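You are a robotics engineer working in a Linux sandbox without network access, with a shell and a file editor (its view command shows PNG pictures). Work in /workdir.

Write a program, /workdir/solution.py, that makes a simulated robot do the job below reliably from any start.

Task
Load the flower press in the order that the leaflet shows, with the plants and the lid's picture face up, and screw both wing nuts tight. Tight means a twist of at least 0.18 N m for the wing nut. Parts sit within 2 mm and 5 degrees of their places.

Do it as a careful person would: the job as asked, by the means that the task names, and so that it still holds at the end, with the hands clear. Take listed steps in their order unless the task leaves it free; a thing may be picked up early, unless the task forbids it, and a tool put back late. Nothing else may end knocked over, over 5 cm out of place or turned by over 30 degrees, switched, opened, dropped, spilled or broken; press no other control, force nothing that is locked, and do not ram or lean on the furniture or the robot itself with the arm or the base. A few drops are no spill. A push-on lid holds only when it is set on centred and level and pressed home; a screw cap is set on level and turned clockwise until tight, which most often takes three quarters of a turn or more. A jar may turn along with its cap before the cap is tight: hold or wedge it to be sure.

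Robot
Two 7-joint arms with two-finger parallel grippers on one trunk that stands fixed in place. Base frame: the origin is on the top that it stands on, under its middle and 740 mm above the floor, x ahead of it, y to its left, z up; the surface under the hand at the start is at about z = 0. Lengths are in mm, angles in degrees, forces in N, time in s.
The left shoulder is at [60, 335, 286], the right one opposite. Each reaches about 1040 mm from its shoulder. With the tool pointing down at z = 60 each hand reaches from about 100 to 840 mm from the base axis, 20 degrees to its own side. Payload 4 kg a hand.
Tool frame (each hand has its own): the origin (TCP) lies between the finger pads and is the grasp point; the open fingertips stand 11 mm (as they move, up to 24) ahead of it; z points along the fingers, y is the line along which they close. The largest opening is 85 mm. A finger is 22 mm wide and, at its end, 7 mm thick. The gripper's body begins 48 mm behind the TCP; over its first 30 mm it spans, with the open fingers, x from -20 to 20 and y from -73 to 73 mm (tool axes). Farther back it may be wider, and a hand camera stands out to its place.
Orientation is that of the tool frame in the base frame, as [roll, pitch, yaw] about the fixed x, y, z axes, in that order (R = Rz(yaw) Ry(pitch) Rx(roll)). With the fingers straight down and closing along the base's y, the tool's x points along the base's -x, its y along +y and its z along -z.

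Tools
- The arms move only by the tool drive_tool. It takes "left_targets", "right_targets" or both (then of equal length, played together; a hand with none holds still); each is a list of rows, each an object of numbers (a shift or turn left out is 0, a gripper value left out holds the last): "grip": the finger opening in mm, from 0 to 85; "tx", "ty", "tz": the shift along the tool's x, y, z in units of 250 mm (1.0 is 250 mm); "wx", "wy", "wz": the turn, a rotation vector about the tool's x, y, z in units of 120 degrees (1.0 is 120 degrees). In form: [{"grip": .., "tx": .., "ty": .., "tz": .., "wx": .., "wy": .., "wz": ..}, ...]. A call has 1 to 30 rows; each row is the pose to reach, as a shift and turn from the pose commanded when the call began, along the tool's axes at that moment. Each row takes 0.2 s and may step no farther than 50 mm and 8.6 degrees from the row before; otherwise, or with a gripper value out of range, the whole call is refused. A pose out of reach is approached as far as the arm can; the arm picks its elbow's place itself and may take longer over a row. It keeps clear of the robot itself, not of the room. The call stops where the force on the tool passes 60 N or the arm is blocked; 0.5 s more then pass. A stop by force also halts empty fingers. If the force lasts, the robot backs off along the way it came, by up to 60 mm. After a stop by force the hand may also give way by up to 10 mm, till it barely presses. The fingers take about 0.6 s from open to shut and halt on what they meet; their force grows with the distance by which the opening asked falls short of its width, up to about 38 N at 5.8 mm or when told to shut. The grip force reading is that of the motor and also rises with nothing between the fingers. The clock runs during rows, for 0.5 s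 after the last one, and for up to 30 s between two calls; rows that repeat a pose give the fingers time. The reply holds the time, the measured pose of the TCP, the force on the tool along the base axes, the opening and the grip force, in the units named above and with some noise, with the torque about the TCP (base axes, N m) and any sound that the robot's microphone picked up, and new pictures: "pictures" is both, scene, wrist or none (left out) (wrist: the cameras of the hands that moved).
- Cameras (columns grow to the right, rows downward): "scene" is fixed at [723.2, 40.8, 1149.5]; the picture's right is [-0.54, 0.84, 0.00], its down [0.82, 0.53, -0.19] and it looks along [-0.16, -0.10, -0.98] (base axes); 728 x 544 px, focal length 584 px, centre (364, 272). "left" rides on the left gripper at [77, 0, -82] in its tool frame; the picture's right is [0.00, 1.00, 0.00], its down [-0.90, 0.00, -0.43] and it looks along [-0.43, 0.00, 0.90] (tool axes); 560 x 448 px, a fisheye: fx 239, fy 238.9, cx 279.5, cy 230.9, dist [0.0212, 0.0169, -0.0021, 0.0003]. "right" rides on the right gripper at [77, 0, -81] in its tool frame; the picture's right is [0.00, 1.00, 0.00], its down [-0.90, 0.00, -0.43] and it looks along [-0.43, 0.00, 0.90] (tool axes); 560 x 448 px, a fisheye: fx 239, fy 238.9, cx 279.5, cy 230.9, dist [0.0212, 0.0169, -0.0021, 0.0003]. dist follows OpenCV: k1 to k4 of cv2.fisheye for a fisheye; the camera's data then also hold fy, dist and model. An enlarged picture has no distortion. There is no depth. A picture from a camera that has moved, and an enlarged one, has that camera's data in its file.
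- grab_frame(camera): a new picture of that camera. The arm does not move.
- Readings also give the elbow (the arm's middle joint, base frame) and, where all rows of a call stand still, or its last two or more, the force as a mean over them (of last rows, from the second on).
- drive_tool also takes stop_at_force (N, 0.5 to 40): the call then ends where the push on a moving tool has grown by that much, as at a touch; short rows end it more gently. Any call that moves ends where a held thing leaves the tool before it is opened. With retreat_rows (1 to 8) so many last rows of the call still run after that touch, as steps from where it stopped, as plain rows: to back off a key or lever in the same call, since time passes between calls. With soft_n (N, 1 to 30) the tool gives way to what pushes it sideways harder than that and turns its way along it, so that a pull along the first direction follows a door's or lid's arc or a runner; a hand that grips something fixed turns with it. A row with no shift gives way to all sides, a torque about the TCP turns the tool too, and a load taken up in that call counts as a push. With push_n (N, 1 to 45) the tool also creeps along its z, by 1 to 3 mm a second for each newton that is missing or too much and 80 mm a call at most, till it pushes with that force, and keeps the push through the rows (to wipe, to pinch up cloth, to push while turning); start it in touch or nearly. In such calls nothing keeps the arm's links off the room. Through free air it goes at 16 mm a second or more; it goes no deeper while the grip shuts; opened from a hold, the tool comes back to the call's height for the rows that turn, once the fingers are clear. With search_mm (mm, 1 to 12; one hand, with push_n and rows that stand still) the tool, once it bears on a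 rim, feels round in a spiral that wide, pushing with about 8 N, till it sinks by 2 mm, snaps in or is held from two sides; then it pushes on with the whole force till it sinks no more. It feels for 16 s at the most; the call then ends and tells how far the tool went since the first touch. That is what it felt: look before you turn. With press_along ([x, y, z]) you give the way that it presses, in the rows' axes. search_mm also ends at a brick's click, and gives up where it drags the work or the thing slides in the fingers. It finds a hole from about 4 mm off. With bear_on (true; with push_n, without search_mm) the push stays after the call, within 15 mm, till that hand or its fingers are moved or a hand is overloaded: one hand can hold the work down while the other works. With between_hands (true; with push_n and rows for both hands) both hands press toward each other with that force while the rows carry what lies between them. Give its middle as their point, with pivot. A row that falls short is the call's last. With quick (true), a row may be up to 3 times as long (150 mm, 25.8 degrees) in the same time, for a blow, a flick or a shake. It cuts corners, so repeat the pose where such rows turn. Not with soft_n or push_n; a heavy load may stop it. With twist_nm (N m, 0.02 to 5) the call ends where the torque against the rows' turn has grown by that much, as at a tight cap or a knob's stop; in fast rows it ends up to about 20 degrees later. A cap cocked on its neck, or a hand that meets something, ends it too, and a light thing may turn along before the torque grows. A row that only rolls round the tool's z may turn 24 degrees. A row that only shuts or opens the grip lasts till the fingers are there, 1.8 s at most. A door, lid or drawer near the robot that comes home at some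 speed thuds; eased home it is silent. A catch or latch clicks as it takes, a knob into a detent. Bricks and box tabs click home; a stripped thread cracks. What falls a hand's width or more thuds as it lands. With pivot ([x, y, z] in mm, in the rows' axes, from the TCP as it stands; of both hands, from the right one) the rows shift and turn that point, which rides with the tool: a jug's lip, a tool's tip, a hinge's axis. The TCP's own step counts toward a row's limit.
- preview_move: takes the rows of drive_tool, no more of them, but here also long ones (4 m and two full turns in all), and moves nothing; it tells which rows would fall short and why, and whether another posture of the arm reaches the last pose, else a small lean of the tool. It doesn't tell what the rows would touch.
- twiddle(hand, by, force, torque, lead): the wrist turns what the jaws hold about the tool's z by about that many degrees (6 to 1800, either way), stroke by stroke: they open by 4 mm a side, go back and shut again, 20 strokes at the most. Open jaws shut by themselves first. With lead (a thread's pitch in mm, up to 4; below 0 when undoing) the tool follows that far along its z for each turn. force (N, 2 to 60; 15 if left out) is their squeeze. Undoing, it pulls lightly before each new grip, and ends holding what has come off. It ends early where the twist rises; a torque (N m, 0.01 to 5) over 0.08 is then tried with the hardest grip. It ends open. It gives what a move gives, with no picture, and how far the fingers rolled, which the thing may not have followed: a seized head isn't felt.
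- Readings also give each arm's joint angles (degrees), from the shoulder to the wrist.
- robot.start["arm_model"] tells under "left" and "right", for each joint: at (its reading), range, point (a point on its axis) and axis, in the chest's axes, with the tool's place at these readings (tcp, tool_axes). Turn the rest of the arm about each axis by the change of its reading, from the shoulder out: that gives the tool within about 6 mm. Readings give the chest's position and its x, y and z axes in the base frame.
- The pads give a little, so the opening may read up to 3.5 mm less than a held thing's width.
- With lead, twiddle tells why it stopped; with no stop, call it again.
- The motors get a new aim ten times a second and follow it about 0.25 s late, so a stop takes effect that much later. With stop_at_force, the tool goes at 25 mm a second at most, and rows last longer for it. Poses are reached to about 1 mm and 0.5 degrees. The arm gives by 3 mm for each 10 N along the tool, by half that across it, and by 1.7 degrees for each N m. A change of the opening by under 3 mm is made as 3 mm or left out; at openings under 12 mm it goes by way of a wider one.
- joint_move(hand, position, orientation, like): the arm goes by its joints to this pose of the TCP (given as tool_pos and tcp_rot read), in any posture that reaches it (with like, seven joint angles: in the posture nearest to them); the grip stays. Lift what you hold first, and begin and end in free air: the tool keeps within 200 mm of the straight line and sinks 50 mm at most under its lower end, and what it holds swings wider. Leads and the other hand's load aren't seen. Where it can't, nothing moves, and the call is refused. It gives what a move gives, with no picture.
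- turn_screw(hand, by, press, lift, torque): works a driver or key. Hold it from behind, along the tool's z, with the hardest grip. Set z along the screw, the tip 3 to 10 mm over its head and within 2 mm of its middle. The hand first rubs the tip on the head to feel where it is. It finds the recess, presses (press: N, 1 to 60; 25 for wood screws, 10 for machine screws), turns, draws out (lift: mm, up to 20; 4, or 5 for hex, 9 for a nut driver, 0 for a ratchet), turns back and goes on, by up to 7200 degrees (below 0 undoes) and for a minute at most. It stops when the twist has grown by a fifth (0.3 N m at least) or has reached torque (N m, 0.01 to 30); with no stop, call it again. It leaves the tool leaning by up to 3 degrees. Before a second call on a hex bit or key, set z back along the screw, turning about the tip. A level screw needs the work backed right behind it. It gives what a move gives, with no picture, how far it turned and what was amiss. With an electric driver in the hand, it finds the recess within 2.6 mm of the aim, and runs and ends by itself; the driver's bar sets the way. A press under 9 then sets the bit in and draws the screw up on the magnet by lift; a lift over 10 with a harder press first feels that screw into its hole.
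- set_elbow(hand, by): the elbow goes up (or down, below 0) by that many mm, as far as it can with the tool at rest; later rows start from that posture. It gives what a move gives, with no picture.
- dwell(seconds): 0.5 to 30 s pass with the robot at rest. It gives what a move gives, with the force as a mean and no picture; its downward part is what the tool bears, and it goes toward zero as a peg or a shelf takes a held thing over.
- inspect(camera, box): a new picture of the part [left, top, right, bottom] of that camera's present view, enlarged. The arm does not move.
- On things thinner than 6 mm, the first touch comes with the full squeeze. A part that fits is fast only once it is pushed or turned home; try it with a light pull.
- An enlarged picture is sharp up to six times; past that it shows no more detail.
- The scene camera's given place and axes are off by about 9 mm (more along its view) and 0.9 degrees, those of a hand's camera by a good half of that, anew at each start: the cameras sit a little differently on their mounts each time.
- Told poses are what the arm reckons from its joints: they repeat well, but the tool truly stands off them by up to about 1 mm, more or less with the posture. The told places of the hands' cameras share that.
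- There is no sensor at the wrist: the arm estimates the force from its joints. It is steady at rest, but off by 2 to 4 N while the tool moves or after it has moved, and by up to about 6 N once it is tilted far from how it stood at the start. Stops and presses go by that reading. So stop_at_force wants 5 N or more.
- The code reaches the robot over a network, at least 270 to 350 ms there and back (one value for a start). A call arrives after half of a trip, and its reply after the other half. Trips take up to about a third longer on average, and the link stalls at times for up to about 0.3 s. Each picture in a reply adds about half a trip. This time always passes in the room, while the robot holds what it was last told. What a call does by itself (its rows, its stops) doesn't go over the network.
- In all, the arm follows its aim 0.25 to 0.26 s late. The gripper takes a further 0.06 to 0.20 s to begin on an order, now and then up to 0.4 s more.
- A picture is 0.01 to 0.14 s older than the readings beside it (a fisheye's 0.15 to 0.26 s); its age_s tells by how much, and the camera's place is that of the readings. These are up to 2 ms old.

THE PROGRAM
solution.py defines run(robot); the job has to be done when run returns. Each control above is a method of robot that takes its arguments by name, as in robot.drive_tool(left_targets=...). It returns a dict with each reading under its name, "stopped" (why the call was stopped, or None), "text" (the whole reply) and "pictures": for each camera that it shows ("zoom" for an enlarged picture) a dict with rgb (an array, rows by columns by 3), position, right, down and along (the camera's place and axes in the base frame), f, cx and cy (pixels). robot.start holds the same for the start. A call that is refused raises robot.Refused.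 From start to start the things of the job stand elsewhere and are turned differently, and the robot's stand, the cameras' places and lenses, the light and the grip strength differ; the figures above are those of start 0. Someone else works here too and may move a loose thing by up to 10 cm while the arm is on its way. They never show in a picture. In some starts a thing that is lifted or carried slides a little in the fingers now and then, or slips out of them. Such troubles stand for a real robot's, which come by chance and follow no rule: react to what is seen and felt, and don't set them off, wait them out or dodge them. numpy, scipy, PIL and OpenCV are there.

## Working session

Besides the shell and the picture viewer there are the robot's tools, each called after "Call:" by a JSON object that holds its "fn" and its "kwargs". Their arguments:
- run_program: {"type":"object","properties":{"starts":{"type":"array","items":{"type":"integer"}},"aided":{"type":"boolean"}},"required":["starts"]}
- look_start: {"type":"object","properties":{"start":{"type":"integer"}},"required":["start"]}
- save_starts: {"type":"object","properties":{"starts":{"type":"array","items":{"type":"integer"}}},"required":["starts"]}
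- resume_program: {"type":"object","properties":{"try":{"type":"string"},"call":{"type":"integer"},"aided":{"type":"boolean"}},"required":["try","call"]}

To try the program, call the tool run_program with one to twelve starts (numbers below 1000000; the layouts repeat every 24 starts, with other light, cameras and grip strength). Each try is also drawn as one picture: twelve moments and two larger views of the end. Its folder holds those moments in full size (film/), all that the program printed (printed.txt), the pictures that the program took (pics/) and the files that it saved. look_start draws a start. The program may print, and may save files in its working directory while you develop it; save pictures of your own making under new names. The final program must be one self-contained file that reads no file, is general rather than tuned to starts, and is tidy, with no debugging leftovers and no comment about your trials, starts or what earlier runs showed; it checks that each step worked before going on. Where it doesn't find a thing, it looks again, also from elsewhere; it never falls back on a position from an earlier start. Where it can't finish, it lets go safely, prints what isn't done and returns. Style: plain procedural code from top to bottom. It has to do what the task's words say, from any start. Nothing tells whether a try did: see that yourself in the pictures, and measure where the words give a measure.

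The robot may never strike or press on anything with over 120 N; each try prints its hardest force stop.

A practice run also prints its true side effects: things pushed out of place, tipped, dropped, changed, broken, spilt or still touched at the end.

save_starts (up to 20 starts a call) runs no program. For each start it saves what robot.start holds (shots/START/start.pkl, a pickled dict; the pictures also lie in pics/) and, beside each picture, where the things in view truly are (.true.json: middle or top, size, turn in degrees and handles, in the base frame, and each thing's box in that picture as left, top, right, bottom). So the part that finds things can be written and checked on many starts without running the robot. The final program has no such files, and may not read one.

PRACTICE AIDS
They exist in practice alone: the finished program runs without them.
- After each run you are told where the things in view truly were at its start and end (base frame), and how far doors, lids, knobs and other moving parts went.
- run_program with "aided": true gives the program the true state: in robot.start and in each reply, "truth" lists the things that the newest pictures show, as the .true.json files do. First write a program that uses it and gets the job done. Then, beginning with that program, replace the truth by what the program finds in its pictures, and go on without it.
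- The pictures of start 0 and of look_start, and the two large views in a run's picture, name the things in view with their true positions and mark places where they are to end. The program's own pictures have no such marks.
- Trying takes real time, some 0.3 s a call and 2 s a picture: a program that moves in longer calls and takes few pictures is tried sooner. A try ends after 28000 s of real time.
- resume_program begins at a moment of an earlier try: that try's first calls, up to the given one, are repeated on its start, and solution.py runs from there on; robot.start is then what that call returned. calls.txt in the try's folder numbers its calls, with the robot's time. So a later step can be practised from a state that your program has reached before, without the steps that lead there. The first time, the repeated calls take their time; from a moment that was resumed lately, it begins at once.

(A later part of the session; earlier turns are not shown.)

```bash
cd /workdir; cat parts/10_head* parts/20_geom* parts/30_motion* parts/40_cam*
```

```text
"""Load a flower press in the leaflet's order and screw both wing nuts tight.

Lengths are in mm and angles in degrees. A pose is a pair (position, rotation matrix).
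"""
from itertools import product

import cv2
import numpy as np
from scipy import ndimage
from scipy.optimize import least_squares
from scipy.spatial.transform import Rotation

# The parts of the kit.
ORDER = ["card", "daisy", "blotter", "card", "fern", "blotter", "card", "lid"]
PLATE = (196.0, 54.0)
THICK = {"card": 4.0, "daisy": 3.0, "fern": 3.0, "blotter": 3.0, "lid": 12.0, "base": 10.0}
BACKS = {"daisy": ("plain pink", "blotter"), "fern": ("blotter",), "lid": ("card", "blotter")}
BASE = (204.0, 62.0)
BASE_TOP, LID_TOP = 14.0, 50.0
BOLT_X, BOLT_TOP = 82.0, 60.0
BOARD_TOP, BLOCK_TOP = 9.0, 18.0
WASHER_R, WASHER_H = 10.0, 3.0
HUB_R, HUB_H = 6.4, 8.9
MIDDLE = {"washer": 1.5, "nut": 9.0}
WING = [(6.4, 1.8), (8.8, 2.0), (16.1, 10.3), (16.9, 15.9), (13.9, 18.7), (9.7, 17.8), (5.6, 9.4)]
WING_Y, WING_SPAN, WINGS_CLEAR = 1.65, 33.8, 45.0
PITCH, NUT_SEAT = 1.0, 52.0

# Shifts along and across the press and turns, tried one after another when a plate doesn't go over the bolts.
OFFSETS = [(0, 0, 0), (0, 0.8, 0), (0, -0.8, 0), (0, 0.4, -0.35), (0, -0.4, 0.35), (0.7, 0, 0), (-0.7, 0, 0),
           (0, 0.4, 0.35), (0, -0.4, -0.35), (0, 1.4, 0), (0, -1.4, 0), (0, 0, 0.6), (0, 0, -0.6)]

# Twists in N m: a turn ends at the first, and the nut counts as tight over the second (the task asks for 0.18).
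STOP_TWIST, TIGHT = 0.42, 0.32

# The hands.
HANDS = ("left", "right")
SIDE = {"left": 1.0, "right": -1.0}
OTHER = {"left": "right", "right": "left"}
WRIST_BACK = 310.0
PARKED_JOINTS = [-15.0, 17.0, 0.0, 101.0, 0.0, 62.0, 129.0]
VIEW_SLIP = 0.25
FREE_X = 420.0
X, Y, Z = np.eye(3)

# What the program knows while it runs.
state = {}


# ---------------------------------------------------------------- geometry

def turn(vector):
    return Rotation.from_rotvec(vector, degrees=True).as_matrix()


def turn_of(matrix):
    return Rotation.from_matrix(matrix).as_rotvec(degrees=True)


def unit(vector):
    return vector / (np.linalg.norm(vector, axis=-1, keepdims=True) + 1e-12)


def wrap(angle, period=360.0):
    return (angle + period / 2) % period - period / 2


def heading(vector):
    return float(np.degrees(np.arctan2(vector[1], vector[0])))


def lean(vector):
    """The angle between a direction and straight up."""
    return float(np.degrees(np.arccos(np.clip(unit(vector)[2], -1, 1))))


def at_height(point, z):
    return np.array([point[0], point[1], z], float)


def flat_gap(a, b):
    return float(np.hypot(a[0] - b[0], a[1] - b[1]))


def down(yaw):
    """The tool pointing down, with its camera on the side that yaw points to."""
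    return turn(yaw * Z) @ turn(180 * X)


def place(pose, points):
    return np.asarray(points) @ pose[1].T + pose[0]


def local(pose, points):
    return (np.asarray(points) - pose[0]) @ pose[1]


def compose(a, b):
    return place(a, b[0]), a[1] @ b[1]


def invert(pose):
    return -pose[0] @ pose[1], pose[1].T


def nudge(pose, step):
    """The pose shifted along and turned about the base axes, by six numbers."""
    return pose[0] + step[:3], turn(step[3:6]) @ pose[1]


# ---------------------------------------------------------------- moving

def note(reply):
    """Keep the readings of a reply."""
    for hand in HANDS:
        if hand + "_tool_pos" in reply:
            state["pose"][hand] = (np.array(reply[hand + "_tool_pos"], float), Rotation.from_euler(
                "xyz", reply[hand + "_tcp_rot"], degrees=True).as_matrix())
            state["width"][hand] = reply[hand + "_gripper_width"]
            state["squeeze"][hand] = reply[hand + "_finger_force"]
            state["moment"][hand] = np.array(reply[hand + "_moment"], float)
            state["joints"][hand] = np.array(reply[hand + "_joint angles"], float)
    return reply


def pose_gap(a, b):
    return float(np.linalg.norm(a[0] - b[0])), float(np.linalg.norm(turn_of(a[1].T @ b[1])))


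def row_to(start, pose):
    shift, spin = local(start, pose[0]) / 250, turn_of(start[1].T @ pose[1]) / 120
    return dict(zip(("tx", "ty", "tz", "wx", "wy", "wz"), map(float, (*shift, *spin))))


def between(a, b, step):
    """Evenly spaced poses from a to b, none farther from the last than a row may go."""
    spin = turn_of(a[1].T @ b[1])
    count = int(max(1, np.ceil(np.linalg.norm(b[0] - a[0]) / step), np.ceil(np.linalg.norm(spin) / 8.0)))
    return [(a[0] + (b[0] - a[0]) * k / count, a[1] @ turn(spin * k / count)) for k in range(1, count + 1)]


def move(hand, *poses, grip=None, step=40.0, **options):
    """Drive through the poses in straight lines. Tells whether the last one was reached."""
    path = [state["aim"][hand]]
    for pose in poses:
        if max(pose_gap(path[-1], pose)) > 0.01:
            path += between(path[-1], pose, step)
    path = path[1:] + path[-1:]
    while path:
        start, count = state["aim"][hand], 1
        while count < min(len(path), 30) and pose_gap(start, path[count])[1] < 100:
            count += 1
        part, path = path[:count], path[count:]
        rows = [row_to(start, pose) for pose in part]
        if grip is not None:
            rows = [dict(row, grip=float(grip)) for row in rows]
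        reply = note(state["robot"].drive_tool(**{hand + "_targets": rows}, **options))
        shift, spin = pose_gap(state["pose"][hand], part[-1])
        if reply["stopped"] or shift > 9 or spin > 4:
            state["aim"][hand] = state["pose"][hand]
            return False
        state["aim"][hand] = part[-1]
    return True


def settle(hand, pose, tolerance=0.5, tries=4):
    """Go to a pose and correct what the readings show to be left over."""
    reached = move(hand, pose)
    for _ in range(tries):
        now, aim = state["pose"][hand], state["aim"][hand]
        shift, spin = pose_gap(now, pose)
        if not reached or (shift < tolerance and spin < 0.6 * tolerance):
            break
        better = nudge(aim, 0.7 * np.r_[pose[0] - now[0], turn_of(pose[1] @ now[1].T)])
        reached = move(hand, better)
    return reached


def ease(hand):
    """Stop pressing on what the tool touches, so that the arm doesn't spring when the fingers open."""
    return move(hand, (at_height(state["aim"][hand][0], state["pose"][hand][0][2]), state["aim"][hand][1]))


def set_grip(hand, opening):
    note(state["robot"].drive_tool(**{hand + "_targets": [{"grip": float(opening)}] * 2}))
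    return state["width"][hand]


def tip_reach(opening):
    """How far the fingertips stand ahead of the TCP at an opening."""
    return np.sqrt(57.15 ** 2 - (opening / 2 - 5.5) ** 2) - 32.6


def raised(pose, by):
    return pose[0] + by * Z, pose[1]


def facing(hand, yaw):
    """The tool pointing down; the arms mirror each other, so yaw counts from ahead toward the other arm."""
    return down(-SIDE[hand] * yaw)


def yaw_of(hand, axes):
    """The tool's turn about the vertical, counted so that the wrist never has to wind past its stop."""
    swing = np.cross(axes[:, 2], -Z)
    upright = turn(unit(swing) * lean(-axes[:, 2])) @ axes
    return wrap(-SIDE[hand] * heading(upright[:, 0]) - 2) + 2


def wrist_span(hand, pose):
    """How far the wrist would be from the shoulder."""
    return float(np.linalg.norm(place(pose, -WRIST_BACK * Z) - [60, 335 * SIDE[hand], 286]))


def raise_elbow(hand, slack):
    """The elbow drifts aside as the wrist works; bring it back up, away from the table and the leaflet."""
    # With the wrist straight or bent back, this would swing the wrist over.
    if abs(state["joints"][hand][2] + 5) > slack and state["joints"][hand][5] > 5:
        note(state["robot"].set_elbow(hand=hand, by=300))


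def parked(hand):
    return np.array([440, 450 * SIDE[hand], 230.0]), facing(hand, 110)


def restore_wrist(hand):
    """A wrist that has swung over to its other posture can't make the turns; bring it back by the joints."""
    if abs(state["joints"][hand][4]) > 125:
        position, axes = parked(hand)
        move(hand, (at_height(state["aim"][hand][0], position[2]), state["aim"][hand][1]))
        note(state["robot"].joint_move(hand=hand, position=position.tolist(), like=PARKED_JOINTS,
                                       orientation=Rotation.from_matrix(axes).as_euler("xyz", degrees=True).tolist()))
        state["aim"][hand] = state["pose"][hand]


def travel(hand, pose, height=100.0, **options):
    """Go to a pose by way of a safe height, keeping wide of the leaflet and the shoulder."""
    if not gripping(hand):
        restore_wrist(hand)
        raise_elbow(hand, 48)
    start = state["aim"][hand]
    first = (at_height(start[0], max(start[0][2], height)), start[1])
    last = (at_height(pose[0], max(pose[0][2], height)), pose[1])
    way = [first]
    if flat_gap(first[0], last[0]) > 150 and first[0][0] < FREE_X:
        way.append((np.array([FREE_X, *first[0][1:]]), first[1]))
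    entry = (np.array([FREE_X, *last[0][1:]]), last[1])
    ending = [entry, last] if flat_gap(first[0], last[0]) > 150 and last[0][0] < FREE_X else [last]
    wound = state["joints"][hand][6]
    yaws = wound + wrap(yaw_of(hand, first[1]) - wound), yaw_of(hand, last[1])
    count = int(abs(yaws[1] - yaws[0]) / 120) + 2
    for position, yaw in list(zip(np.linspace(way[-1][0], ending[0][0], count), np.linspace(*yaws, count)))[1:-1]:
        way.append((position, facing(hand, yaw)))
    return move(hand, *way, *ending, pose, **options)


def park(hand):
    if pose_gap(state["aim"][hand], parked(hand))[0] > 5:
        travel(hand, parked(hand), 130)


# ---------------------------------------------------------------- pictures

def make_view(picture, hand):
    axes = np.column_stack([picture["right"], picture["down"], picture["along"]])
    return {"hand": hand, "rgb": np.asarray(picture["rgb"], np.float32),
            "told": (np.array(picture["position"], float), Rotation.from_matrix(axes).as_matrix()),
            "f": np.array([picture["f"], picture.get("fy", picture["f"])]),
            "c": np.array([picture["cx"], picture["cy"]]), "dist": picture.get("dist")}


def camera_pose(view, mount=None):
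    """Where the camera was, with the error of its mount taken out."""
    mount = state["mount"][view["hand"]] if mount is None else mount
    return compose(view["told"], (mount[:3], turn(mount[3:])))


def project(view, points, mount=None):
    q = local(camera_pose(view, mount), points)
    if view["dist"] is None:
        return q[..., :2] / np.maximum(q[..., 2:], 1e-3) * view["f"] + view["c"]
    radius = np.hypot(q[..., 0], q[..., 1]) + 1e-9
    angle = np.arctan2(radius, q[..., 2])
    bent = angle * np.polyval([*view["dist"][::-1], 1.0], angle ** 2)
    return q[..., :2] * (bent / radius)[..., None] * view["f"] + view["c"]


def sample(image, pixels):
    pixels = np.clip(pixels, -10, 4000).astype(np.float32)
    return cv2.remap(image, pixels[..., 0], pixels[..., 1], cv2.INTER_LINEAR)


def in_picture(view, pixels, margin=2.0):
    height, width = view["rgb"].shape[:2]
    inside = ((pixels[..., 0] > margin) & (pixels[..., 0] < width - 1 - margin)
              & (pixels[..., 1] > margin) & (pixels[..., 1] < height - 1 - margin))
    if view["dist"] is not None:
        inside &= np.linalg.norm(pixels - view["c"], axis=-1) < 0.485 * width - margin
    return inside


def plane_view(view, pose, size, scale):
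    """The picture laid on the x-y plane of a pose; rows run along x and columns along y."""
    x = (np.arange(int(size[0] * scale) + 1)) / scale - size[0] / 2
    y = (np.arange(int(size[1] * scale) + 1)) / scale - size[1] / 2
    grid = np.stack(np.broadcast_arrays(x[:, None], y[None, :], 0.0), axis=-1)
    points = place(pose, grid)
    pixels = project(view, points)
    return sample(view["rgb"], pixels), in_picture(view, pixels), points


def is_mat(rgb):
    """The green of the cutting mat."""
    red, green, blue = rgb[..., 0], rgb[..., 1], rgb[..., 2]
    return (green > 1.1 * red + 4) & (green * green > 1.38 * red * blue)
```

```bash
cd /workdir; cat parts/45_look* parts/50_plates* parts/60_calib* parts/65_press*
```

```text
def look(hand):
    view = make_view(state["robot"].grab_frame(camera=hand)["pictures"][hand], hand)
    return dict(view, width=state["width"].get(hand))


def lens_now(hand):
    """A view without a picture of where the hand's camera is now."""
    return dict(state["lens"][hand], told=compose(state["pose"][hand], state["seat"][hand]))


def zoom(hand, point, radius):
    """An enlarged picture of the given radius round a point."""
    lens = lens_now(hand)
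    half = max(radius * lens["f"][0] / np.linalg.norm(point - camera_pose(lens)[0]), 20)
    size = np.array(lens["rgb"].shape[1::-1])
    half = min(half, size[1] / 2 - 1)
    middle = np.clip(project(lens, point), half, size - half)
    box = [int(round(value)) for value in (*(middle - half), *(middle + half))]
    view = make_view(state["robot"].inspect(camera=hand, box=box)["pictures"]["zoom"], hand)
    return dict(view, width=state["width"][hand])


def tool_pose(view):
    return compose(view["told"], invert(state["seat"][view["hand"]]))


def behind_gripper(view, points):
    """Which points the hand's own fingers and body hide from its camera."""
    hidden = np.zeros(points.shape[:-1], bool)
    if view.get("width") is None:
        return hidden
    tool = tool_pose(view)
    eye, points = local(tool, camera_pose(view)[0]), local(tool, points)
    half, tip = view["width"] / 2, tip_reach(view["width"])
    for plane in (20, 13, 6, 0, -6, -13, -20):
        share = (plane - eye[0]) / np.minimum(points[..., 0] - eye[0], -1e-6)
        y = np.abs(eye[1] + share * (points[..., 1] - eye[1]))
        z = eye[2] + share * (points[..., 2] - eye[2])
        inner = 8 + (half - 8) * (z + 50) / (tip + 14)
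        solid = (z < tip - 34) & (y < half + 36) & ((y > inner) | (z < -50))
        if abs(plane) < 15:
            solid |= (z < tip + 2) & (y > half - 1.5) & (y < half + 15)
        hidden |= solid & (share < 1)
    return hidden


def find_edges(view, points, tangents, reach, darker=0.5):
    """The strongest edge across each point of an anticlockwise outline; one with a dark inside counts by darker."""
    pixels = project(view, points)
    along = unit(project(view, points + 0.1 * tangents) - pixels)
    across = np.column_stack([-along[:, 1], along[:, 0]])
    scale = view["f"][0] / np.linalg.norm(points - camera_pose(view)[0], axis=1)
    span = np.maximum(reach * scale, 2.0)
    offsets = np.linspace(-1, 1, 41) * span[:, None]
    line = pixels[:, None] + offsets[..., None] * across[:, None]
    change = sum(sample(view["rgb"], line + (shift * along - 0.9 * across)[:, None])
                 - sample(view["rgb"], line + (shift * along + 0.9 * across)[:, None]) for shift in (-1.5, 0, 1.5)) / 3
    strength = np.linalg.norm(change, axis=2) * np.where(change.sum(axis=2) > 0, 1.0, darker)
    rows, best = np.arange(len(points)), np.argmax(strength[:, 1:-1], axis=1) + 1
    before, peak, after = strength[rows, best - 1], strength[rows, best], strength[rows, best + 1]
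    offset = offsets[rows, best] + span / 40 * np.clip((before - after) / np.minimum(before - 2 * peak + after, -1e-6), -1, 1)
    visible = in_picture(view, pixels, span + 3) & ~behind_gripper(view, points)
    good = visible & (peak > 8) & (peak >= before) & (peak >= after)
    return pixels + offset[:, None] * across, across, scale, visible, good


def plate_outline(kind, eye):
    """Points and tangents of a plate's silhouette as seen from eye; the origin is the middle of its top."""
    size = BASE if kind == "base" else PLATE
    points, tangents = [], []
    for outward, half, length, gap in ((X, size[0], size[1], 1.5), (Y, size[1], size[0], 3.0)):
        for normal in (outward, -outward):
            tangent = np.cross(Z, normal)
            runs = np.arange(9 - length / 2, length / 2 - 8.9, gap)
            depth = THICK[kind] if eye @ normal > half / 2 else 0.0
            points.append(normal * half / 2 + runs[:, None] * tangent - depth * Z)
            tangents.append(np.tile(tangent, (len(runs), 1)))
    return np.vstack(points), np.vstack(tangents)


def outline_edges(view, pose, kind, reach):
    points, tangents = plate_outline(kind, local(pose, camera_pose(view)[0]))
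    pixels, across, scale, visible, good = find_edges(view, place(pose, points), tangents @ pose[1].T, reach)
    sides = np.argmax(tangents @ np.array([X, Y, -X, -Y]).T, axis=1)
    return {"view": view, "points": points[good], "pixels": pixels[good], "across": across[good],
            "scale": scale[good], "sides": sides[good], "visible": np.bincount(sides[visible], minlength=4)}


def misfit(edges, pose, swell, mount=None):
    """Pixel distances of found edges from the model; bright things look larger by swell."""
    model = project(edges["view"], place(pose, edges["points"]), mount)
    return ((model - edges["pixels"]) * edges["across"]).sum(axis=1) + swell


def fit_plate(views, pose, kind, reaches=(6, 3, 1.5, 0.8), tilt=5.0, height=10.0):
    """Fit a plate's outline to pictures. Gives its pose and the share of the outline that was found."""
    spread = np.array([30, 30, height, tilt, tilt, 20, 0.15])
    step = np.zeros(7)
    for reach in reaches:
        found = [outline_edges(view, nudge(pose, step), kind, reach) for view in views]
        if sum(len(edges["points"]) for edges in found) < 25:
            return pose, 0.0

        def residuals(x):
            errors = np.concatenate([misfit(edges, nudge(pose, x), x[6]) for edges in found])
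            return np.r_[np.arcsinh(errors / 0.5), x / spread]

        step = least_squares(residuals, step, loss="soft_l1", x_scale=np.minimum(spread, 1), max_nfev=25).x
    pose = nudge(pose, step)
    close = sum(np.bincount(edges["sides"], np.abs(misfit(edges, pose, step[6])) < np.maximum(0.8, 0.3 * edges["scale"]), 4)
                for edges in found)
    visible = sum(edges["visible"] for edges in found)
    worst = np.min(close / np.maximum(visible, 1), where=visible > 8, initial=1.0)
    return pose, 0.65 * close.sum() / max(visible.sum(), 1) + 0.35 * worst


def edge_maps(view, blur):
    """For eight directions, how clearly each pixel lies on an edge across that direction (0 to 1)."""
    image = cv2.GaussianBlur(view["rgb"], (0, 0), blur)
    dx, dy = (cv2.Sobel(image, cv2.CV_32F, *order) * (blur / 3.2) for order in ((1, 0), (0, 1)))
    xx, xy, yy = (dx * dx).sum(axis=2), (dx * dy).sum(axis=2), (dy * dy).sum(axis=2)
    size = np.sqrt(xx + yy)
    direction = 0.5 * np.arctan2(2 * xy, xx - yy)
    clear = size / (size + 14)
    return np.array([clear * np.cos(direction - k * np.pi / 8) ** 8 for k in range(8)], np.float32)


def shift_scores(view, maps, points, tangents, reach, even=False):
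    """How well a model's edges fit for each shift of up to reach pixels; with even, all directions count alike."""
    pixels = project(view, points)
    along = project(view, points + 0.1 * tangents) - pixels
    bins = np.round(np.arctan2(along[:, 0], -along[:, 1]) * 8 / np.pi).astype(int) % 8
    usable = in_picture(view, pixels, reach + 1)
    weights = 1 / np.maximum(np.bincount(bins, minlength=8), 4) if even else np.ones(8)
    total = np.zeros((2 * reach + 1, 2 * reach + 1), np.float32)
    for k, (column, row) in zip(bins[usable], np.round(pixels[usable]).astype(int)):
        total += float(weights[k]) * maps[k, row - reach:row + reach + 1, column - reach:column + reach + 1]
    return total / float(weights[bins].sum())


def on_plane(view, pixel, z):
    """The point at height z that a pixel of an enlarged picture shows."""
    eye, axes = camera_pose(view)
    ray = axes @ np.append((pixel - view["c"]) / view["f"], 1.0)
    return eye + ray * (z - eye[2]) / ray[2]


def ring(centre, radius, count):
    angles = np.arange(count) * 2 * np.pi / count
    outward = np.column_stack([np.cos(angles), np.sin(angles), np.zeros(count)])
    return centre + radius * outward, np.cross(Z, outward)


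def best_shift(view, points, tangents, centre, reach):
    """Slide a level model over an enlarged picture. Gives where its centre fits best, and how well."""
    scale = view["f"][0] / np.linalg.norm(centre - camera_pose(view)[0])
    span = int(reach * scale)
    scores = shift_scores(view, edge_maps(view, max(0.12 * scale, 1.0)), points, tangents, span)
    scores = cv2.GaussianBlur(scores, (0, 0), 0.06 * scale)
    row, column = np.unravel_index(np.argmax(scores), scores.shape)
    return on_plane(view, project(view, centre) + [column - span, row - span], centre[2]), float(scores.max())


# ---------------------------------------------------------------- finding the plates

def outline_scores(image, seen, size):
    """For each pixel of a 2 mm grid: how well a bright upright rectangle of that size fits there."""
    length, width = int(round(size[0] / 4)), int(round(size[1] / 4))
    sides = []
    for axis, half, span in ((0, length, 2 * width - 5), (1, width, 2 * length - 7)):
        step = np.roll(image, -1, axis) - np.roll(image, 1, axis)
        known = np.roll(seen, -2, axis) & np.roll(seen, 2, axis)
        window = (span, 1) if axis == 0 else (1, span)
        slack = np.ones((3, 1) if axis == 0 else (1, 3), np.uint8)
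        for sign in (1, -1):
            edge = np.where(known, np.clip(-sign * step / 0.2, 0, 1), 0.3).astype(np.float32)
            edge = cv2.dilate(cv2.blur(edge, window), slack)
            sides.append(np.roll(edge, -sign * half, axis))
    sides = np.array(sides)
    return 0.6 * sides.mean(axis=0) + 0.4 * sides.min(axis=0)


def rectangles(view, centre, reach, z, size):
    """Poses at which rectangles of that size seem to lie near a place, the best first."""
    side = 2 * reach + size[0] + 20
    rgb, seen, points = plane_view(view, (at_height(centre, z), np.eye(3)), (side, side), 0.5)
    mat = cv2.blur(is_mat(rgb).astype(np.float32), (2, 2))
    bright = np.log(np.maximum(rgb[..., 0], rgb[..., 2]) + 20) - 0.4 * mat
    stack = np.dstack([bright, seen, mat]).astype(np.float32)
    middle = (len(stack) - 1) / 2
    found = []
    for yaw in np.arange(0, 180, 2.0):
        warp = cv2.getRotationMatrix2D((middle, middle), -yaw, 1)
        turned = cv2.warpAffine(stack, warp, stack.shape[:2])
        score = outline_scores(turned[..., 0], turned[..., 1] > 0.9, size)
        inner = cv2.blur(turned[..., 1:], (int(size[1] / 2) - 4, int(size[0] / 2) - 4))
        score = cv2.blur(score, (3, 3)) * (inner[..., 0] > 0.8) * (inner[..., 1] < 0.55)
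        for row, column in zip(*np.nonzero((score > 0.5) & (score == cv2.dilate(score, np.ones((9, 9)))))):
            offset = turn(yaw * Z) @ [2 * (row - middle), 2 * (column - middle), 0]
            if np.hypot(*offset[:2]) < reach:
                found.append((score[row, column], at_height(centre, z) + offset, yaw))
    poses = []
    for _, position, yaw in sorted(found, key=lambda item: -item[0]):
        if all(flat_gap(position, other[0]) > 35 for other in poses):
            poses.append((position, turn(yaw * Z)))
    return poses


def kind_in(view, pose):
    """Which plate an enlarged picture of its middle shows, told by its print against its own ground; or None."""
    rgb, seen, points = plane_view(view, pose, (70, 42), 2.0)
    seen &= ~behind_gripper(view, points)
    if seen.mean() < 0.3:
        return None
    colours = rgb[seen] + 5
    red, green, blue = colours.T
    pink = np.mean(green * green < 0.85 * red * blue)
    if pink > 0.25:
        return "daisy" if pink < 0.95 else "plain pink"
    ground = np.median(colours[blue >= np.percentile(blue, 60)], axis=0)
    red, green, blue = (colours / ground).T
    if np.mean((green > 1.12 * red) & (green > 1.12 * blue)) > 0.08:
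        return "fern"
    if np.mean((red > 1.05 * green) & (green < 0.8)) > 0.15:
        return "lid" if ground[2] < ground[0] else None
    if np.percentile(green, 10) < 0.6 or np.mean(is_mat(colours)) > 0.5:
        return None
    return "blotter" if ground[2] > 0.88 * ground[1] else "card"


def has_hole(view, pose):
    """Whether a hole shows where a plate has the one that is nearer to the camera."""
    end = np.sign(local(pose, camera_pose(view)[0])[0])
    rgb, seen, points = plane_view(view, (place(pose, end * BOLT_X * X), pose[1]), (16, 24), 1.0)
    red = cv2.blur(rgb[..., 0], (3, 3))
    hidden = not seen.all() or behind_gripper(view, points).any()
    return hidden or red[3:-3, 7:-7].min() < 0.85 * np.median(red)


def part_of_press(kind, pose):
    """Whether something that looks like a loose plate is the top of the stack."""
    if flat_gap(pose[0], state["press"][0]) > 15:
        return False
    return kind == state["stack"][-1] if state["stack"] else lean(pose[1][:, 2]) < 5 and pose[0][2] < 30


def overlap(a, b):
    x, y, _ = local(a, b[0])
    return abs(x) < 120 and abs(y) < 15 and abs(a[1][:, 0] @ b[1][:, 0]) > 0.95


def by_leaflet(point):
    """Whether a point lies where the leaflet stands, whose pictures look like the parts."""
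    return point[0] < 335 and abs(point[1] - state["press"][0][1]) < 210


def plates_in(views, centre, reach, heights, known=()):
    """The poses of the plates that the pictures show near a place, the nearest first."""
    guesses = [guess for z in heights for view in views for guess in rectangles(view, centre, reach, z, PLATE)]
    found = []
    for guess in [*known, *guesses]:
        if all(flat_gap(guess[0], pose[0]) > 6 for support, pose in found if support > 0.9):
            pose, support = fit_plate(views, guess, "card", (8, 5, 3, 1.5))
            holed = flat_gap(pose[0], state["press"][0]) < 100 or any(has_hole(view, pose) for view in views)
            lying = lean(pose[1][:, 2]) < 32 and -8 < pose[0][2] < 75
            if support > 0.7 and holed and lying and not by_leaflet(pose[0]):
                found.append((support, pose))
    poses = []
    for _, pose in sorted(found, key=lambda item: -item[0]):
        if not any(overlap(other, pose) for other in poses):
            poses.append(pose)
    return sorted(poses, key=lambda pose: flat_gap(pose[0], centre))


def remember(kind, pose):
    state["plates"] = [plate for plate in state["plates"] if flat_gap(plate["pose"][0], pose[0]) > 25]
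    if kind is not None and not part_of_press(kind, pose):
        state["plates"].append({"kind": kind, "pose": pose})


def survey_plates(hand, x, y, heights=(20, 5)):
    """Look down from two places at a height and list the loose plates that both pictures agree on."""
    park(OTHER[hand])
    views = []
    for aside in (35, -35):
        travel(hand, (np.array([max(x, 370), y + aside, 215.0]), facing(hand, 175)), 130, grip=85)
        views.append(look(hand))
    keep("survey", views)
    for pose in plates_in(views, np.array([x, y, 0.0]), 260, heights):
        if all(flat_gap(plate["pose"][0], pose[0]) > 15 for plate in state["plates"]):
            close = zoom(hand, pose[0], 40)
            kind = kind_in(close, pose)
            keep("kind", close, pose, kind)
            say("plate", kind, pose[0], heading(pose[1][:, 0]), lean(pose[1][:, 2]))
            remember(kind, pose)

# ---------------------------------------------------------------- calibrating

def solve_mount(views, poses):
    """The error of the camera's mount that makes several pictures of the bare base agree."""
    found = [outline_edges(view, pose, "base", 1.0) for view, pose in zip(views, poses)]
    middle = at_height(np.mean([pose[0] for pose in poses], axis=0), BASE_TOP)

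    def base_at(x):
        return middle + [x[6], x[7], 0], turn((heading(poses[0][1][:, 0]) + x[8]) * Z)

    def residuals(x):
        return np.concatenate([misfit(edges, base_at(x), x[9], x[:6]) for edges in found] + [x[9:] / 0.5])

    result = least_squares(residuals, np.zeros(10), loss="soft_l1", f_scale=0.3)
    worst = max(np.median(np.abs(misfit(edges, base_at(result.x), result.x[9], result.x[:6]))) for edges in found)
    return result.x[:6], base_at(result.x), worst


def base_in(view, centre, reach):
    """The bare base in one picture, or None."""
    best, least = None, np.inf
    guesses = [guess for z in (0, -7, 7) for guess in rectangles(view, centre, reach, centre[2] + z, BASE)]
    for guess in guesses:
        pose, support = fit_plate([view], guess, "base", (10, 6, 3, 1.5), tilt=1.0)
        rim, _, _ = plane_view(view, pose, (BASE[0] + 16, BASE[1] + 30), 0.5)
        alone = np.mean(is_mat(rim[:, [0, -1]]))
        doubt = 1 - support + 1 - alone + abs(pose[0][2] - centre[2]) / 60
        if support > 0.7 and alone > 0.5 and doubt < least:
            best, least = pose, doubt
    return best if best is None or best[1][1, 0] > 0 else (best[0], best[1] @ turn(180 * Z))


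def find_base(hand):
    for x, y in ((500, 0), (500, 120), (500, -120), (600, 0)):
        travel(hand, (np.array([x, y, 200.0]), down(180)), 130, grip=85)
        base = base_in(look(hand), np.array([x - 20, y, BASE_TOP]), 200)
        if base is not None:
            return base
    return None


def refine_height(hand):
    """Take the last error out of the camera's height: a bolt tip has to stay put when it is seen from all sides."""
    axes, guess = facing(hand, 90), bolt_tip(-SIDE[hand] * np.sign(state["press"][1][1, 0]))
    slopes, tips = [], []
    for offset in (70 * X, 70 * axes[:, 0], -70 * X, -25 * axes[:, 0]):
        travel(hand, camera_over(hand, guess + offset, axes, 92), 92)
        tip = find_bolt(hand, guess)
        if tip is not None:
            ray = tip - camera_pose(lens_now(hand))[0]
            slopes.append(ray[:2] / ray[2])
            tips.append(tip[:2])
    if len(tips) < 3:
        return False
    slopes, tips = slopes - np.mean(slopes, axis=0), tips - np.mean(tips, axis=0)
    rise = np.sum(slopes * tips) / np.sum(slopes * slopes)
    say("rise", rise, (tips - rise * slopes).round(2).tolist())
    state["mount"][hand][:3] += rise * -Z @ state["seat"][hand][1]
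    return np.abs(tips - rise * slopes).max() < 1.0


def calibrate(hand):
    """Measure how the hand's camera sits on its mount, from several views of the bare base."""
    park(OTHER[hand])
    for _ in range(3):
        base = state.get("press") or find_base(hand)
        if base is None:
            return False
        views, poses = [], []
        for yaw, x, y, z in ((180, 30, 0, 180), (180, 30, 0, 90), (90, 0, -40, 90), (0, -30, 0, 90),
                             (90, 90, -40, 130), (90, -70, -40, 130)):
            travel(hand, (at_height(base[0], z) + [x, -SIDE[hand] * y, 0], facing(hand, yaw)), 90, grip=85)
            view = look(hand)
            keep("calib", view)
            pose = base_in(view, base[0], 60)
            if pose is not None:
                views.append(view)
                poses.append(pose)
        state.pop("press", None)
        if len(views) >= 5:
            mount, base, worst = solve_mount(views, poses)
            say("cal", hand, len(views), mount, base[0], heading(base[1][:, 0]), worst)
            if worst < 1.2:
                state["mount"][hand], state["press"] = mount, base
                if refine_height(hand):
                    return True
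    return False


# ---------------------------------------------------------------- finding the press

def bolt_tip(end):
    return at_height(place(state["press"], end * BOLT_X * X), BOLT_TOP)


def bolt_edges(tip, eye):
    """The edges that the end of a bolt shows: its flat top, its chamfer and the sides of its shank."""
    flat, flat_tangents = ring(tip, 2.0, 24)
    rim, rim_tangents = ring(tip - 1.5 * Z, 3.0, 32)
    away = unit(at_height(tip - eye, 0))
    outer = (rim - tip) @ away > -0.5
    shank = np.array([tip + side * 3 * np.cross(Z, away) - depth * Z for side in (1, -1) for depth in np.arange(2.5, 7)])
    return (np.vstack([flat, rim[outer], shank]),
            np.vstack([flat_tangents, rim_tangents[outer], np.tile(Z, (len(shank), 1))]))


def find_bolt(hand, guess, reach=6):
    view = zoom(hand, guess, reach + 8)
    tip, score = best_shift(view, *bolt_edges(guess, camera_pose(view)[0]), guess, reach)
    keep("bolt", view, guess, tip)
    say("bolt", tip - guess, score)
    return tip if score > 0.44 else None


def camera_over(hand, point, axes, z):
    """The tool pose at height z that puts its camera straight over a point."""
    return at_height(point - axes @ camera_seat(hand), z), axes


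def camera_seat(hand):
    return place(state["seat"][hand], state["mount"][hand][:3])


def stack_height():
    return BASE_TOP + sum(THICK[kind] for kind in state["stack"])


def press_in(view, centre, reach):
    """The press in one picture, by the outline of what lies on top of it, or None."""
    top = state["stack"][-1] if state["stack"] else "base"
    best, least = None, 0.9
    for guess in rectangles(view, centre, reach, stack_height(), BASE if len(state["stack"]) < 4 else PLATE):
        pose, support = fit_plate([view], guess, top, (5, 3, 1.5), tilt=0.5, height=1.0)
        rim, _, _ = plane_view(view, pose, (BASE[0] + 16, BASE[1] + 70), 0.5)
        doubt = 1 - support + 1 - np.mean(is_mat(rim[:, [0, -1]]))
        doubt += any(flat_gap(plate["pose"][0], pose[0]) < 10 for plate in state["plates"])
        say("  press?", pose[0], support, doubt)
        if doubt < least:
            best, least = pose, doubt
    if best is None:
        return None
    yaw = heading(state["press"][1][:, 0])
    return at_height(best[0], BASE_TOP), turn((yaw + wrap(heading(best[1][:, 0]) - yaw, 180)) * Z)


def search_press(hand, axes, attempt):
    """Look for the press from higher up, past whatever the hand holds."""
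    press = state["press"]
    side = (1, -1)[attempt % 2] * np.sign(press[1][0, 1])
    target = place(press, [40 * np.sign(axes[:, 0] @ press[1][:, 0]), 130 * side, 0])
    target[0] = max(target[0], 370)
    travel(hand, camera_over(hand, target, axes, 190 + 20 * attempt), 110)
    view = look(hand)
    keep("search", view)
    state["press"] = press_in(view, press[0], 160) or press


def measure_press(hand, axes, z, aside):
    """Find both bolt tips past a held plate, with the tool turned so and the camera that far to their side."""
    for attempt in range(4):
        press = state["press"]
        toward = np.sign(axes[:, 0] @ press[1][:, 0])
        beside = aside * press[1][:, 1] * np.sign(press[1][0, 1]) * (1, -1)[attempt // 2]
        tips = {}
        for end in (-toward, toward):
            travel(hand, camera_over(hand, bolt_tip(end) + beside, axes, z), z, step=30)
            if not gripping(hand):
                return False
            tips[end] = find_bolt(hand, bolt_tip(end))
            if tips[end] is None:
                break
        else:
            say("spacing", np.linalg.norm(tips[1] - tips[-1]))
            if abs(np.linalg.norm(tips[1] - tips[-1]) - 2 * BOLT_X) < 1.6:
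                state["press"] = (at_height((tips[1] + tips[-1]) / 2, BASE_TOP), turn(heading(tips[1] - tips[-1]) * Z))
                return True
        search_press(hand, axes, attempt)
    return False
```

```bash
cd /workdir; cat parts/70_stack*
```

```text
# ---------------------------------------------------------------- stacking the plates

def hand_for(position):
    return "left" if position[1] > state["press"][0][1] else "right"


def fingertip_corners(opening):
    """The corners of both fingertips in the tool's frame."""
    return np.array([[x, side * (opening / 2 + y), tip_reach(opening)]
                     for side in (1, -1) for x in (-11, 11) for y in (0, 7)])


def side_gaps(plate, along):
    """The free room beside each long edge of a plate, where a finger would go down at that place."""
    gaps = np.array([60.0, 60.0])
    others = [(other["pose"], 0.0) for other in state["plates"]]
    # The press stands tall, so it has to leave room for the fingers' links too.
    others.append(((at_height(state["press"][0], stack_height()), state["press"][1]), 28.0))
    grid = np.array([[x, y, 0] for x in np.linspace(-98, 98, 99) for y in np.linspace(-27, 27, 10)])
    for other, margin in others:
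        x, y, z = local(plate, place(other, grid)).T
        near = (np.abs(x - along) < 15 + margin / 3) & (z > -9)
        beneath = margin == 0 and np.any(near & (np.abs(y) < 20))
        if flat_gap(other[0], plate[0]) > 30 and not beneath:
            for k, side in enumerate((1, -1)):
                gaps[k] = min(gaps[k], np.min(side * y[near & (side * y > 0)] - PLATE[1] / 2 - margin, initial=60))
    return gaps


def on_block(plate, kind):
    level = abs(plate[0][2] - THICK[kind] - BLOCK_TOP) < 2.5 and lean(plate[1][:, 2]) < 4
    return level and flat_gap(plate[0], state["press"][0]) > 100


def bite(tool, plate):
    """How far the shallower of the two fingers reaches below a plate's face."""
    return -local(plate, place(tool, fingertip_corners(PLATE[1])[::2]))[:, 2].reshape(2, 2).min(axis=1).max()


def best_option(options):
    """The cheapest of options that begin with a cost and a grasp; one that is like a grasp that missed costs more."""
    def cost(option):
        position, axes = option[1]
        unlike = [np.sum((position - other[0]) ** 2) / 150 + 10 * np.sum(np.cross(axes[:, 1], other[1][:, 1]) ** 2)
                  for other in state["missed"]]
        return option[0] + 3 * np.exp(-np.array(unlike)).sum()

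    return min(options, key=cost)[1:] if options else None


def plate_grasp(hand, plate, kind):
    """The best way to take a plate across its width, with the room that it leaves the fingers; or None."""
    depth = THICK[kind] + (3.0 if on_block(plate, kind) else -1.5 if kind == "lid" else -1.0)
    slope = 90 - lean(plate[1][:, 1])
    options = []
    for places, pitches in (((-8, 0, -16, 10, -24, 20, -32, 30), (0, 6, 12, 18, 24)),
                            ((55, -55, 75, -75), (0, 12, 18, 24, -24, -40))):
        for along, way in () if options else product(places, (1, -1)):
            room = side_gaps(plate, way * along).min()
            for pitch, roll in product(pitches, (slope / 2, 0) if abs(slope) > 6 else (0,)):
                axes = plate[1] @ turn(-roll * X) @ down(90 - 90 * way) @ turn(-pitch * Y)
                grasp = (place(plate, [way * along, -tip_reach(PLATE[1]) * axes[:, 2] @ plate[1][:, 1], 0]), axes)
                grasp = (grasp[0] + (bite(grasp, plate) - depth) * plate[1][:, 2], axes)
                yaw = yaw_of(hand, axes)
                if wrist_span(hand, grasp) > 256 and -115 < yaw < 170:
                    cost = abs(along + 8) / 12 + abs(pitch) / 6 + abs(yaw - 60) / 120 + (max(0, 14 - room) if room > 10.5 else 6)
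                    options.append((cost - 0.3 * (roll != 0), grasp, room))
    return best_option(options)


def backed_off(pose, by):
    return pose[0] - by * pose[1][:, 2], pose[1]


def close_look(hand, plate, kind):
    """Hover over a plate and measure it afresh. Gives its pose, or None if it isn't there."""
    pose, looks = plate["pose"], (kind,) if plate["kind"] == kind else (kind, *BACKS[kind])
    for _ in range(3):
        plan = plate_grasp(hand, pose, kind)
        remember(None, pose)
        if plan is None:
            return None
        travel(hand, raised(plan[0], 60), 110, grip=66)
        view = look(hand)
        keep("hover", view, pose)
        found = None
        for seen in plates_in([view], pose[0], 130, {round(pose[0][2] / 7) * 7, 21, 7}, [pose]):
            if found is None:
                close = zoom(hand, seen[0], 40)
                what = kind_in(close, seen)
                keep("kind", close, seen, what)
                found = seen if what in looks and not part_of_press(what, seen) else None
            for other in state["plates"]:
                if flat_gap(other["pose"][0], seen[0]) < 12:
                    other["pose"] = seen
        if found is None:
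            return None
        found, support = fit_plate([view], found, kind, (2, 1))
        say("close", kind, found[0], heading(found[1][:, 0]), lean(found[1][:, 2]), support)
        steady = flat_gap(found[0], pose[0]) < 10 and abs(found[1][:, 0] @ pose[1][:, 0]) > 0.99
        pose = found
        remember(plate["kind"], pose)
        if steady:
            return pose
    return None


def drag(hand, point, shift):
    """Press the shut fingertips on a plate at a point, and slide it along with them."""
    yaw = wrap(yaw_of(hand, down(heading(shift))) - 45, 180) + 45
    touch = (point + tip_reach(0) * Z, facing(hand, yaw))
    travel(hand, raised(touch, 45), 100, grip=0)
    move(hand, raised(touch, 20), step=10)
    move(hand, raised(touch, -20), step=2, stop_at_force=5)
    start = state["aim"][hand]
    say("drag", point, shift, start[0] - touch[0])
    move(hand, start, (start[0] + shift, start[1]), step=1.5, push_n=7)
    state["aim"][hand] = state["pose"][hand]
    move(hand, raised(state["aim"][hand], 60), step=10)


def leaning(hand, angle):
    """The tool's axes at the hand's end of the press, shutting across it and leaning away from the other end."""
    return down(heading(-end_for(hand) * state["press"][1][:, 0])) @ turn(angle * Y)


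def release_press():
    while state["holding"]:
        hand = state["holding"].pop()
        let_go(hand, min(state["width"][hand] + 18, 85), 70)


def shift_press(shift):
    """Slide the press sideways by its bolts, with one hand on each."""
    park(HANDS[1])
    for hand in HANDS:
        if sight_bolt(hand, 110):
            state["holding"].append(hand)
            grasp = backed_off((at_height(bolt_tip(end_for(hand)), 49), leaning(hand, 28)), tip_reach(6))
            travel(hand, raised(grasp, 22), 110, grip=20)
            move(hand, grasp, step=4, stop_at_force=6)
            set_grip(hand, 0)
    if all(holds(hand, 5.5) for hand in HANDS):
        before = state["pose"][hand][0]
        rows = {hand + "_targets": [row_to(aim, (aim[0] + part, aim[1])) for part in np.linspace(0, shift, 16)]
                for hand, aim in state["aim"].items()}
        stopped = note(state["robot"].drive_tool(**rows, stop_at_force=20))["stopped"]
        state["aim"] = {hand: state["pose"][hand] if stopped else (aim[0] + shift, aim[1])
                        for hand, aim in state["aim"].items()}
        moved = at_height(state["pose"][hand][0] - before, 0)
        say("shifted", shift, moved)
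        state["press"], state["shifted"] = (state["press"][0] + moved, state["press"][1]), state["shifted"] + moved
    release_press()


def make_room(hand, pose, kind):
    """Part a plate from a neighbour that leaves no room for a finger. One that leans on the press won't slide."""
    gaps = side_gaps(pose, 0)
    away = unit(at_height(pose[1][:, 1], 0)) * np.sign(gaps[0] - gaps[1])
    along, across, _ = local(state["press"], pose[0])
    if lean(pose[1][:, 2]) > 9 and abs(along) < 120 and abs(across) < 75:
        shift_press(-30 * np.sign(across) * state["press"][1][:, 1])
        look_for_fallen(hand, kind, pose[0])
    elif on_block(pose, kind):
        distance = np.clip(min(14.5 - gaps.min(), np.ptp(gaps) / 2 + 1), 3, 8)
        drag(hand, pose[0] - distance / 2 * away, distance * away)
    else:
        drag(hand, pose[0], np.clip(min(18 - gaps.min(), np.ptp(gaps) / 2 + 1), 3, 44) * away)


def covered_side(hand):
    """The long side of the press against which something lies, as a direction; or None."""
    for side in (1, -1) if sight_bolt(hand, 130) else ():
        strip = compose(state["press"], (53 * side * Y - 11 * Z, np.eye(3)))
        travel(hand, camera_over(hand, strip[0], facing(hand, 90), 150), 130, grip=85)
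        view = look(hand)
        keep("beside", view, strip)
        covered = np.mean(~is_mat(plane_view(view, strip, (60, 10), 1.0)[0]))
        say("beside", side, covered)
        if covered > 0.6:
            return side * state["press"][1][:, 1]
    return None


def holds(hand, width, margin=2.0):
    return abs(state["width"][hand] - width) < margin


def gripping(hand):
    return state["squeeze"][hand] > 5 and state["width"][hand] > 2


def let_go(hand, opening, rise=45.0):
    set_grip(hand, opening)
    move(hand, raised(state["aim"][hand], 8), raised(state["aim"][hand], rise), step=20)


def reach_down(hand, grasp, touch):
    """Line up over a grasp and advance to it along the fingers; with touch, on to the ground."""
    settle(hand, backed_off(grasp, 16), 0.65, 3)
    move(hand, backed_off(state["aim"][hand], -16 - 5 * touch), step=4, stop_at_force=6)


def pull_out(hand, held):
    """Draw a plate that is held by its end that way, to where its middle is within reach."""
    position, axes = state["taken from"]
    goal = (position - 90 * unit(at_height(axes @ held[0], 0)), axes)
    move(hand, raised((position, axes), 22), raised(goal, 22), step=10)
    move(hand, goal, step=3, stop_at_force=6)
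    let_go(hand, 66, 60)


def pick_plate(hand, pose, kind, attempt):
    """Take a plate. Gives its pose in the tool's frame, or None."""
    plan = plate_grasp(hand, pose, kind)
    if plan is None:
        return None
    grasp, room = plan
    say("grasp", grasp[0], yaw_of(hand, grasp[1]), lean(-grasp[1][:, 2]), room)
    if room < 10.5 and attempt % 4 < 3:
        make_room(hand, pose, kind)
        return None
    opening = PLATE[1] + np.clip(room - 7, 4, 11)
    travel(hand, backed_off(grasp, 22), grasp[0][2] + 58, grip=opening, step=20)
    reach_down(hand, grasp, kind != "lid" and not on_block(pose, kind))
    view = look(hand)
    seen, support = fit_plate([view], pose, kind, (3, 1.5, 0.8))
    keep("between", view, seen)
    say("between", bite(state["pose"][hand], seen), seen[0] - pose[0], support)
    if support > 0.55 and bite(state["pose"][hand], seen) > 0:
        held = compose(invert(state["pose"][hand]), seen)
        set_grip(hand, 0 if kind == "lid" else PLATE[1] - 4)
        if holds(hand, PLATE[1] + 0.3):
            state["taken from"] = state["aim"][hand]
            if abs(local(seen, grasp[0])[0]) > 42:
                return pull_out(hand, held)
            remember(None, pose)
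            move(hand, raised(state["aim"][hand], 12), step=6)
            return held[0] * [1, 0, 1], held[1] if held[1][0, 0] > 0 else held[1] @ turn(180 * Z)
    say("MISSED", state["width"][hand])
    state["missed"].append(grasp)
    let_go(hand, opening, 60)
    return None


def put_back(hand):
    """Set what the hand holds, if anything, down where it came from."""
    if gripping(hand):
        opening = state["width"][hand] + 9
        if travel(hand, raised(state["taken from"], 15), 100):
            move(hand, state["taken from"], step=3, stop_at_force=6)
        let_go(hand, opening, 60)


def measure_held(hand, held, kind, closely):
    """Where a plate sits in the fingers now, in the tool's frame, or None if it can't be made out."""
    view = look(hand)
    tool = tool_pose(view)
    best, support = fit_plate([view], compose(tool, held), kind, (5, 3, 1.5, 0.8))
    if support < 0.7:
        for pitch in (0, -5, 5, -10, 10, -17, 17):
            for shift in (0, -10, 10):
                guess = compose(tool, compose((held[0] + shift * X, turn(pitch * Y)), (np.zeros(3), held[1])))
                pose, share = fit_plate([view], guess, kind, (8, 4, 2, 0.8))
                if share > support and abs(local(tool, pose[0])[1]) < 4:
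                    best, support = pose, share
    views = [view]
    if closely and support > 0.5:
        views = [zoom(hand, place(best, x * X), 38) for x in (75, -80)]
        best, support = fit_plate(views, best, kind, (1.5, 0.8, 0.5))
    held = compose(invert(tool), best)
    keep("held", [view] + views[:2 * closely], best)
    say("held", kind, held[0], turn_of(held[1] @ turn(180 * X)), support)
    return held if support > 0.5 else None


def turn_over(hand, held, kind):
    """Hold a plate upright by its back for the other hand to take by its face. Gives its pose in that tool, or None."""
    other = OTHER[hand]
    back = (np.array([490.0, 0.0, 200.0]), facing(hand, 90) @ turn(90 * Y) @ turn(180 * X))
    travel(hand, (back[0] + 60 * SIDE[hand] * Y, facing(hand, 90)), 110)
    held = measure_held(hand, held, kind, True) if gripping(hand) else None
    if held is None or not move(hand, compose(back, invert(held)), step=20):
        return None
    face = compose(compose(state["pose"][hand], held), (-THICK[kind] * Z, turn(180 * X)))
    beside = local(face, state["pose"][hand][0])[0]
    grasp = compose(face, ([beside - np.copysign(32, beside), 0, tip_reach(PLATE[1]) - min(THICK[kind] + 4, 11)], down(0)))
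    travel(other, (back[0] + 190 * SIDE[other] * Y, facing(other, 90)), 200, grip=68)
    move(other, backed_off(grasp, 120), backed_off(grasp, 60), step=20)
    close = zoom(other, face[0], 40)
    keep("face", close, face)
    say("face", kind_in(close, face))
    if kind_in(close, face) == kind:
        reach_down(other, grasp, False)
        set_grip(other, 0 if kind == "lid" else PLATE[1] - 4)
    passed = holds(other, PLATE[1] + 0.3)
    held = compose(invert(state["pose"][other]), face)
    empty, laden = (hand, other) if passed else (other, hand)
    set_grip(empty, 68)
    away = backed_off(state["aim"][empty], 190)
    move(empty, backed_off(state["aim"][empty], 30), away, (away[0], facing(empty, 90)), step=20)
    park(empty)
    move(laden, (back[0], facing(laden, 90)), step=20)
    return (held[0] * [1, 0, 1], held[1]) if passed else None


def over_press(hand, held, top):
    """The tool pose that puts a held plate over the bolts, with its face at that height."""
    along, across, spin = OFFSETS[state["refusals"][hand] % len(OFFSETS)]
    axes = state["press"][1] @ turn(180 * (end_for(hand) > 0) * Z)
    goal = compose((at_height(state["press"][0], top), axes), ([along, across, 0], turn(spin * Z)))
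    return compose(goal, invert(held))


def thread_plate(hand, held, kind):
    """Lower a held plate over both bolts and let it go on the stack."""
    for _ in range(5):
        carry = over_press(hand, held, BOLT_TOP + THICK[kind] + 14)
        if not gripping(hand) or not measure_press(hand, carry[1], carry[0][2], 48):
            return False
        held = measure_held(hand, held, kind, True)
        if held is None:
            return False
        ready = over_press(hand, held, BOLT_TOP + THICK[kind] + 3)
        move(hand, raised(ready, 9), step=20)
        settle(hand, ready, 0.5)
        entered = move(hand, raised(state["aim"][hand], -11), step=2.5, stop_at_force=6)
        if not gripping(hand):
            return False
        now = measure_held(hand, held, kind, False)
        say("entered", entered)
        if entered and now is not None:
            ends = place(compose(state["pose"][hand], now), [BOLT_X * X, -BOLT_X * X])
            say("ends", ends[:, 2] - THICK[kind])
            if ends[:, 2].max() - THICK[kind] < BOLT_TOP - 4.5:
                lowest = min(place(state["pose"][hand], fingertip_corners(PLATE[1]))[:, 2].min() - 0.8,
                             ends[:, 2].mean() - THICK[kind])
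                move(hand, raised(state["aim"][hand], stack_height() + 0.3 - lowest), step=5, stop_at_force=6)
                let_go(hand, 64, 105 - state["aim"][hand][0][2])
                return True
        held = now or held
        state["refusals"][hand] += 1
        move(hand, raised(state["aim"][hand], 30), step=8)
    return False


def plate_seated(hand, kind):
    """Whether that plate shows on top of the stack, with both bolts standing clear."""
    top = (at_height(state["press"][0], stack_height() + THICK[kind]), state["press"][1])
    close = zoom(hand, top[0], 40)
    keep("seated", [close], top)
    say("seated", kind, kind_in(close, top))
    return kind_in(close, top) == kind and all(find_bolt(hand, bolt_tip(end)) is not None for end in (-1, 1))


def lies_in_place(pose, kind):
    press = state["press"]
    return (flat_gap(pose[0], press[0]) < 3.5 and abs(pose[1][:, 0] @ press[1][:, 0]) > 0.999
            and abs(pose[0][2] - stack_height() - THICK[kind]) < 2.5 and lean(pose[1][:, 2]) < 3)


def loose_plate(kind, hand, near, attempt):
    """The loose plate of that kind that is nearest to a place; if a look round shows none, one that may be its back."""
    stations = [(side, x, y * SIDE[side]) for x, y in ((470, 290), (330, 330), (600, 290), (520, 60))
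                for side in (hand, OTHER[hand])]
    for station in [None] + stations:
        if station is not None:
            survey_plates(*station)
        plates = [plate for plate in state["plates"] if plate["kind"] == kind]
        if plates:
            return min(plates, key=lambda plate: flat_gap(plate["pose"][0], near))
    for back in BACKS.get(kind, ()):
        plates = [plate for plate in state["plates"] if plate["kind"] == back]
        if plates:
            return sorted(plates, key=lambda plate: -plate["pose"][0][0])[attempt % len(plates)]
    return None


def look_for_fallen(hand, kind, near):
    """List the plates afresh round the place where one was lost."""
    state["plates"] = []
    survey_plates(hand, *near[:2], (5, 20, 35, 50, 64))
    if not any(plate["kind"] == kind and flat_gap(plate["pose"][0], near) < 130 for plate in state["plates"]):
        side = covered_side(hand)
        if side is not None:
            shift_press(-30 * side)
            survey_plates(hand, *(state["press"][0] + 80 * side + 50 * X)[:2])


def add_plate(kind):
    """Put the next plate on the stack, trying again after a miss or a slip."""
    if np.linalg.norm(state["shifted"]) > 45:
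        shift_press(-60 * unit(state["shifted"]))
    near = state["press"][0] + 250 * SIDE[state["busy"]] * Y
    for attempt in range(20):
        plate = loose_plate(kind, state["busy"], near, attempt)
        if plate is None:
            return False
        near = plate["pose"][0]
        hand = state["busy"] = hand_for(plate["pose"][0])
        park(OTHER[hand])
        pose = close_look(hand, plate, kind)
        if pose is not None:
            if lies_in_place(pose, kind) and plate_seated(hand, kind):
                remember(None, pose)
                return True
            held = pick_plate(hand, pose, kind, attempt)
            if held is None:
                continue
            if plate["kind"] != kind and kind_in(look(hand), compose(state["pose"][hand], held)) != kind:
                held = turn_over(hand, held, kind)
                hand = hand if held is None else OTHER[hand]
            if held is not None and thread_plate(hand, held, kind) and plate_seated(hand, kind):
                return True
            say("FAILED to thread", kind)
            put_back(hand)
            near = state["pose"][hand][0]
        look_for_fallen(hand, kind, near)
    return False
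```

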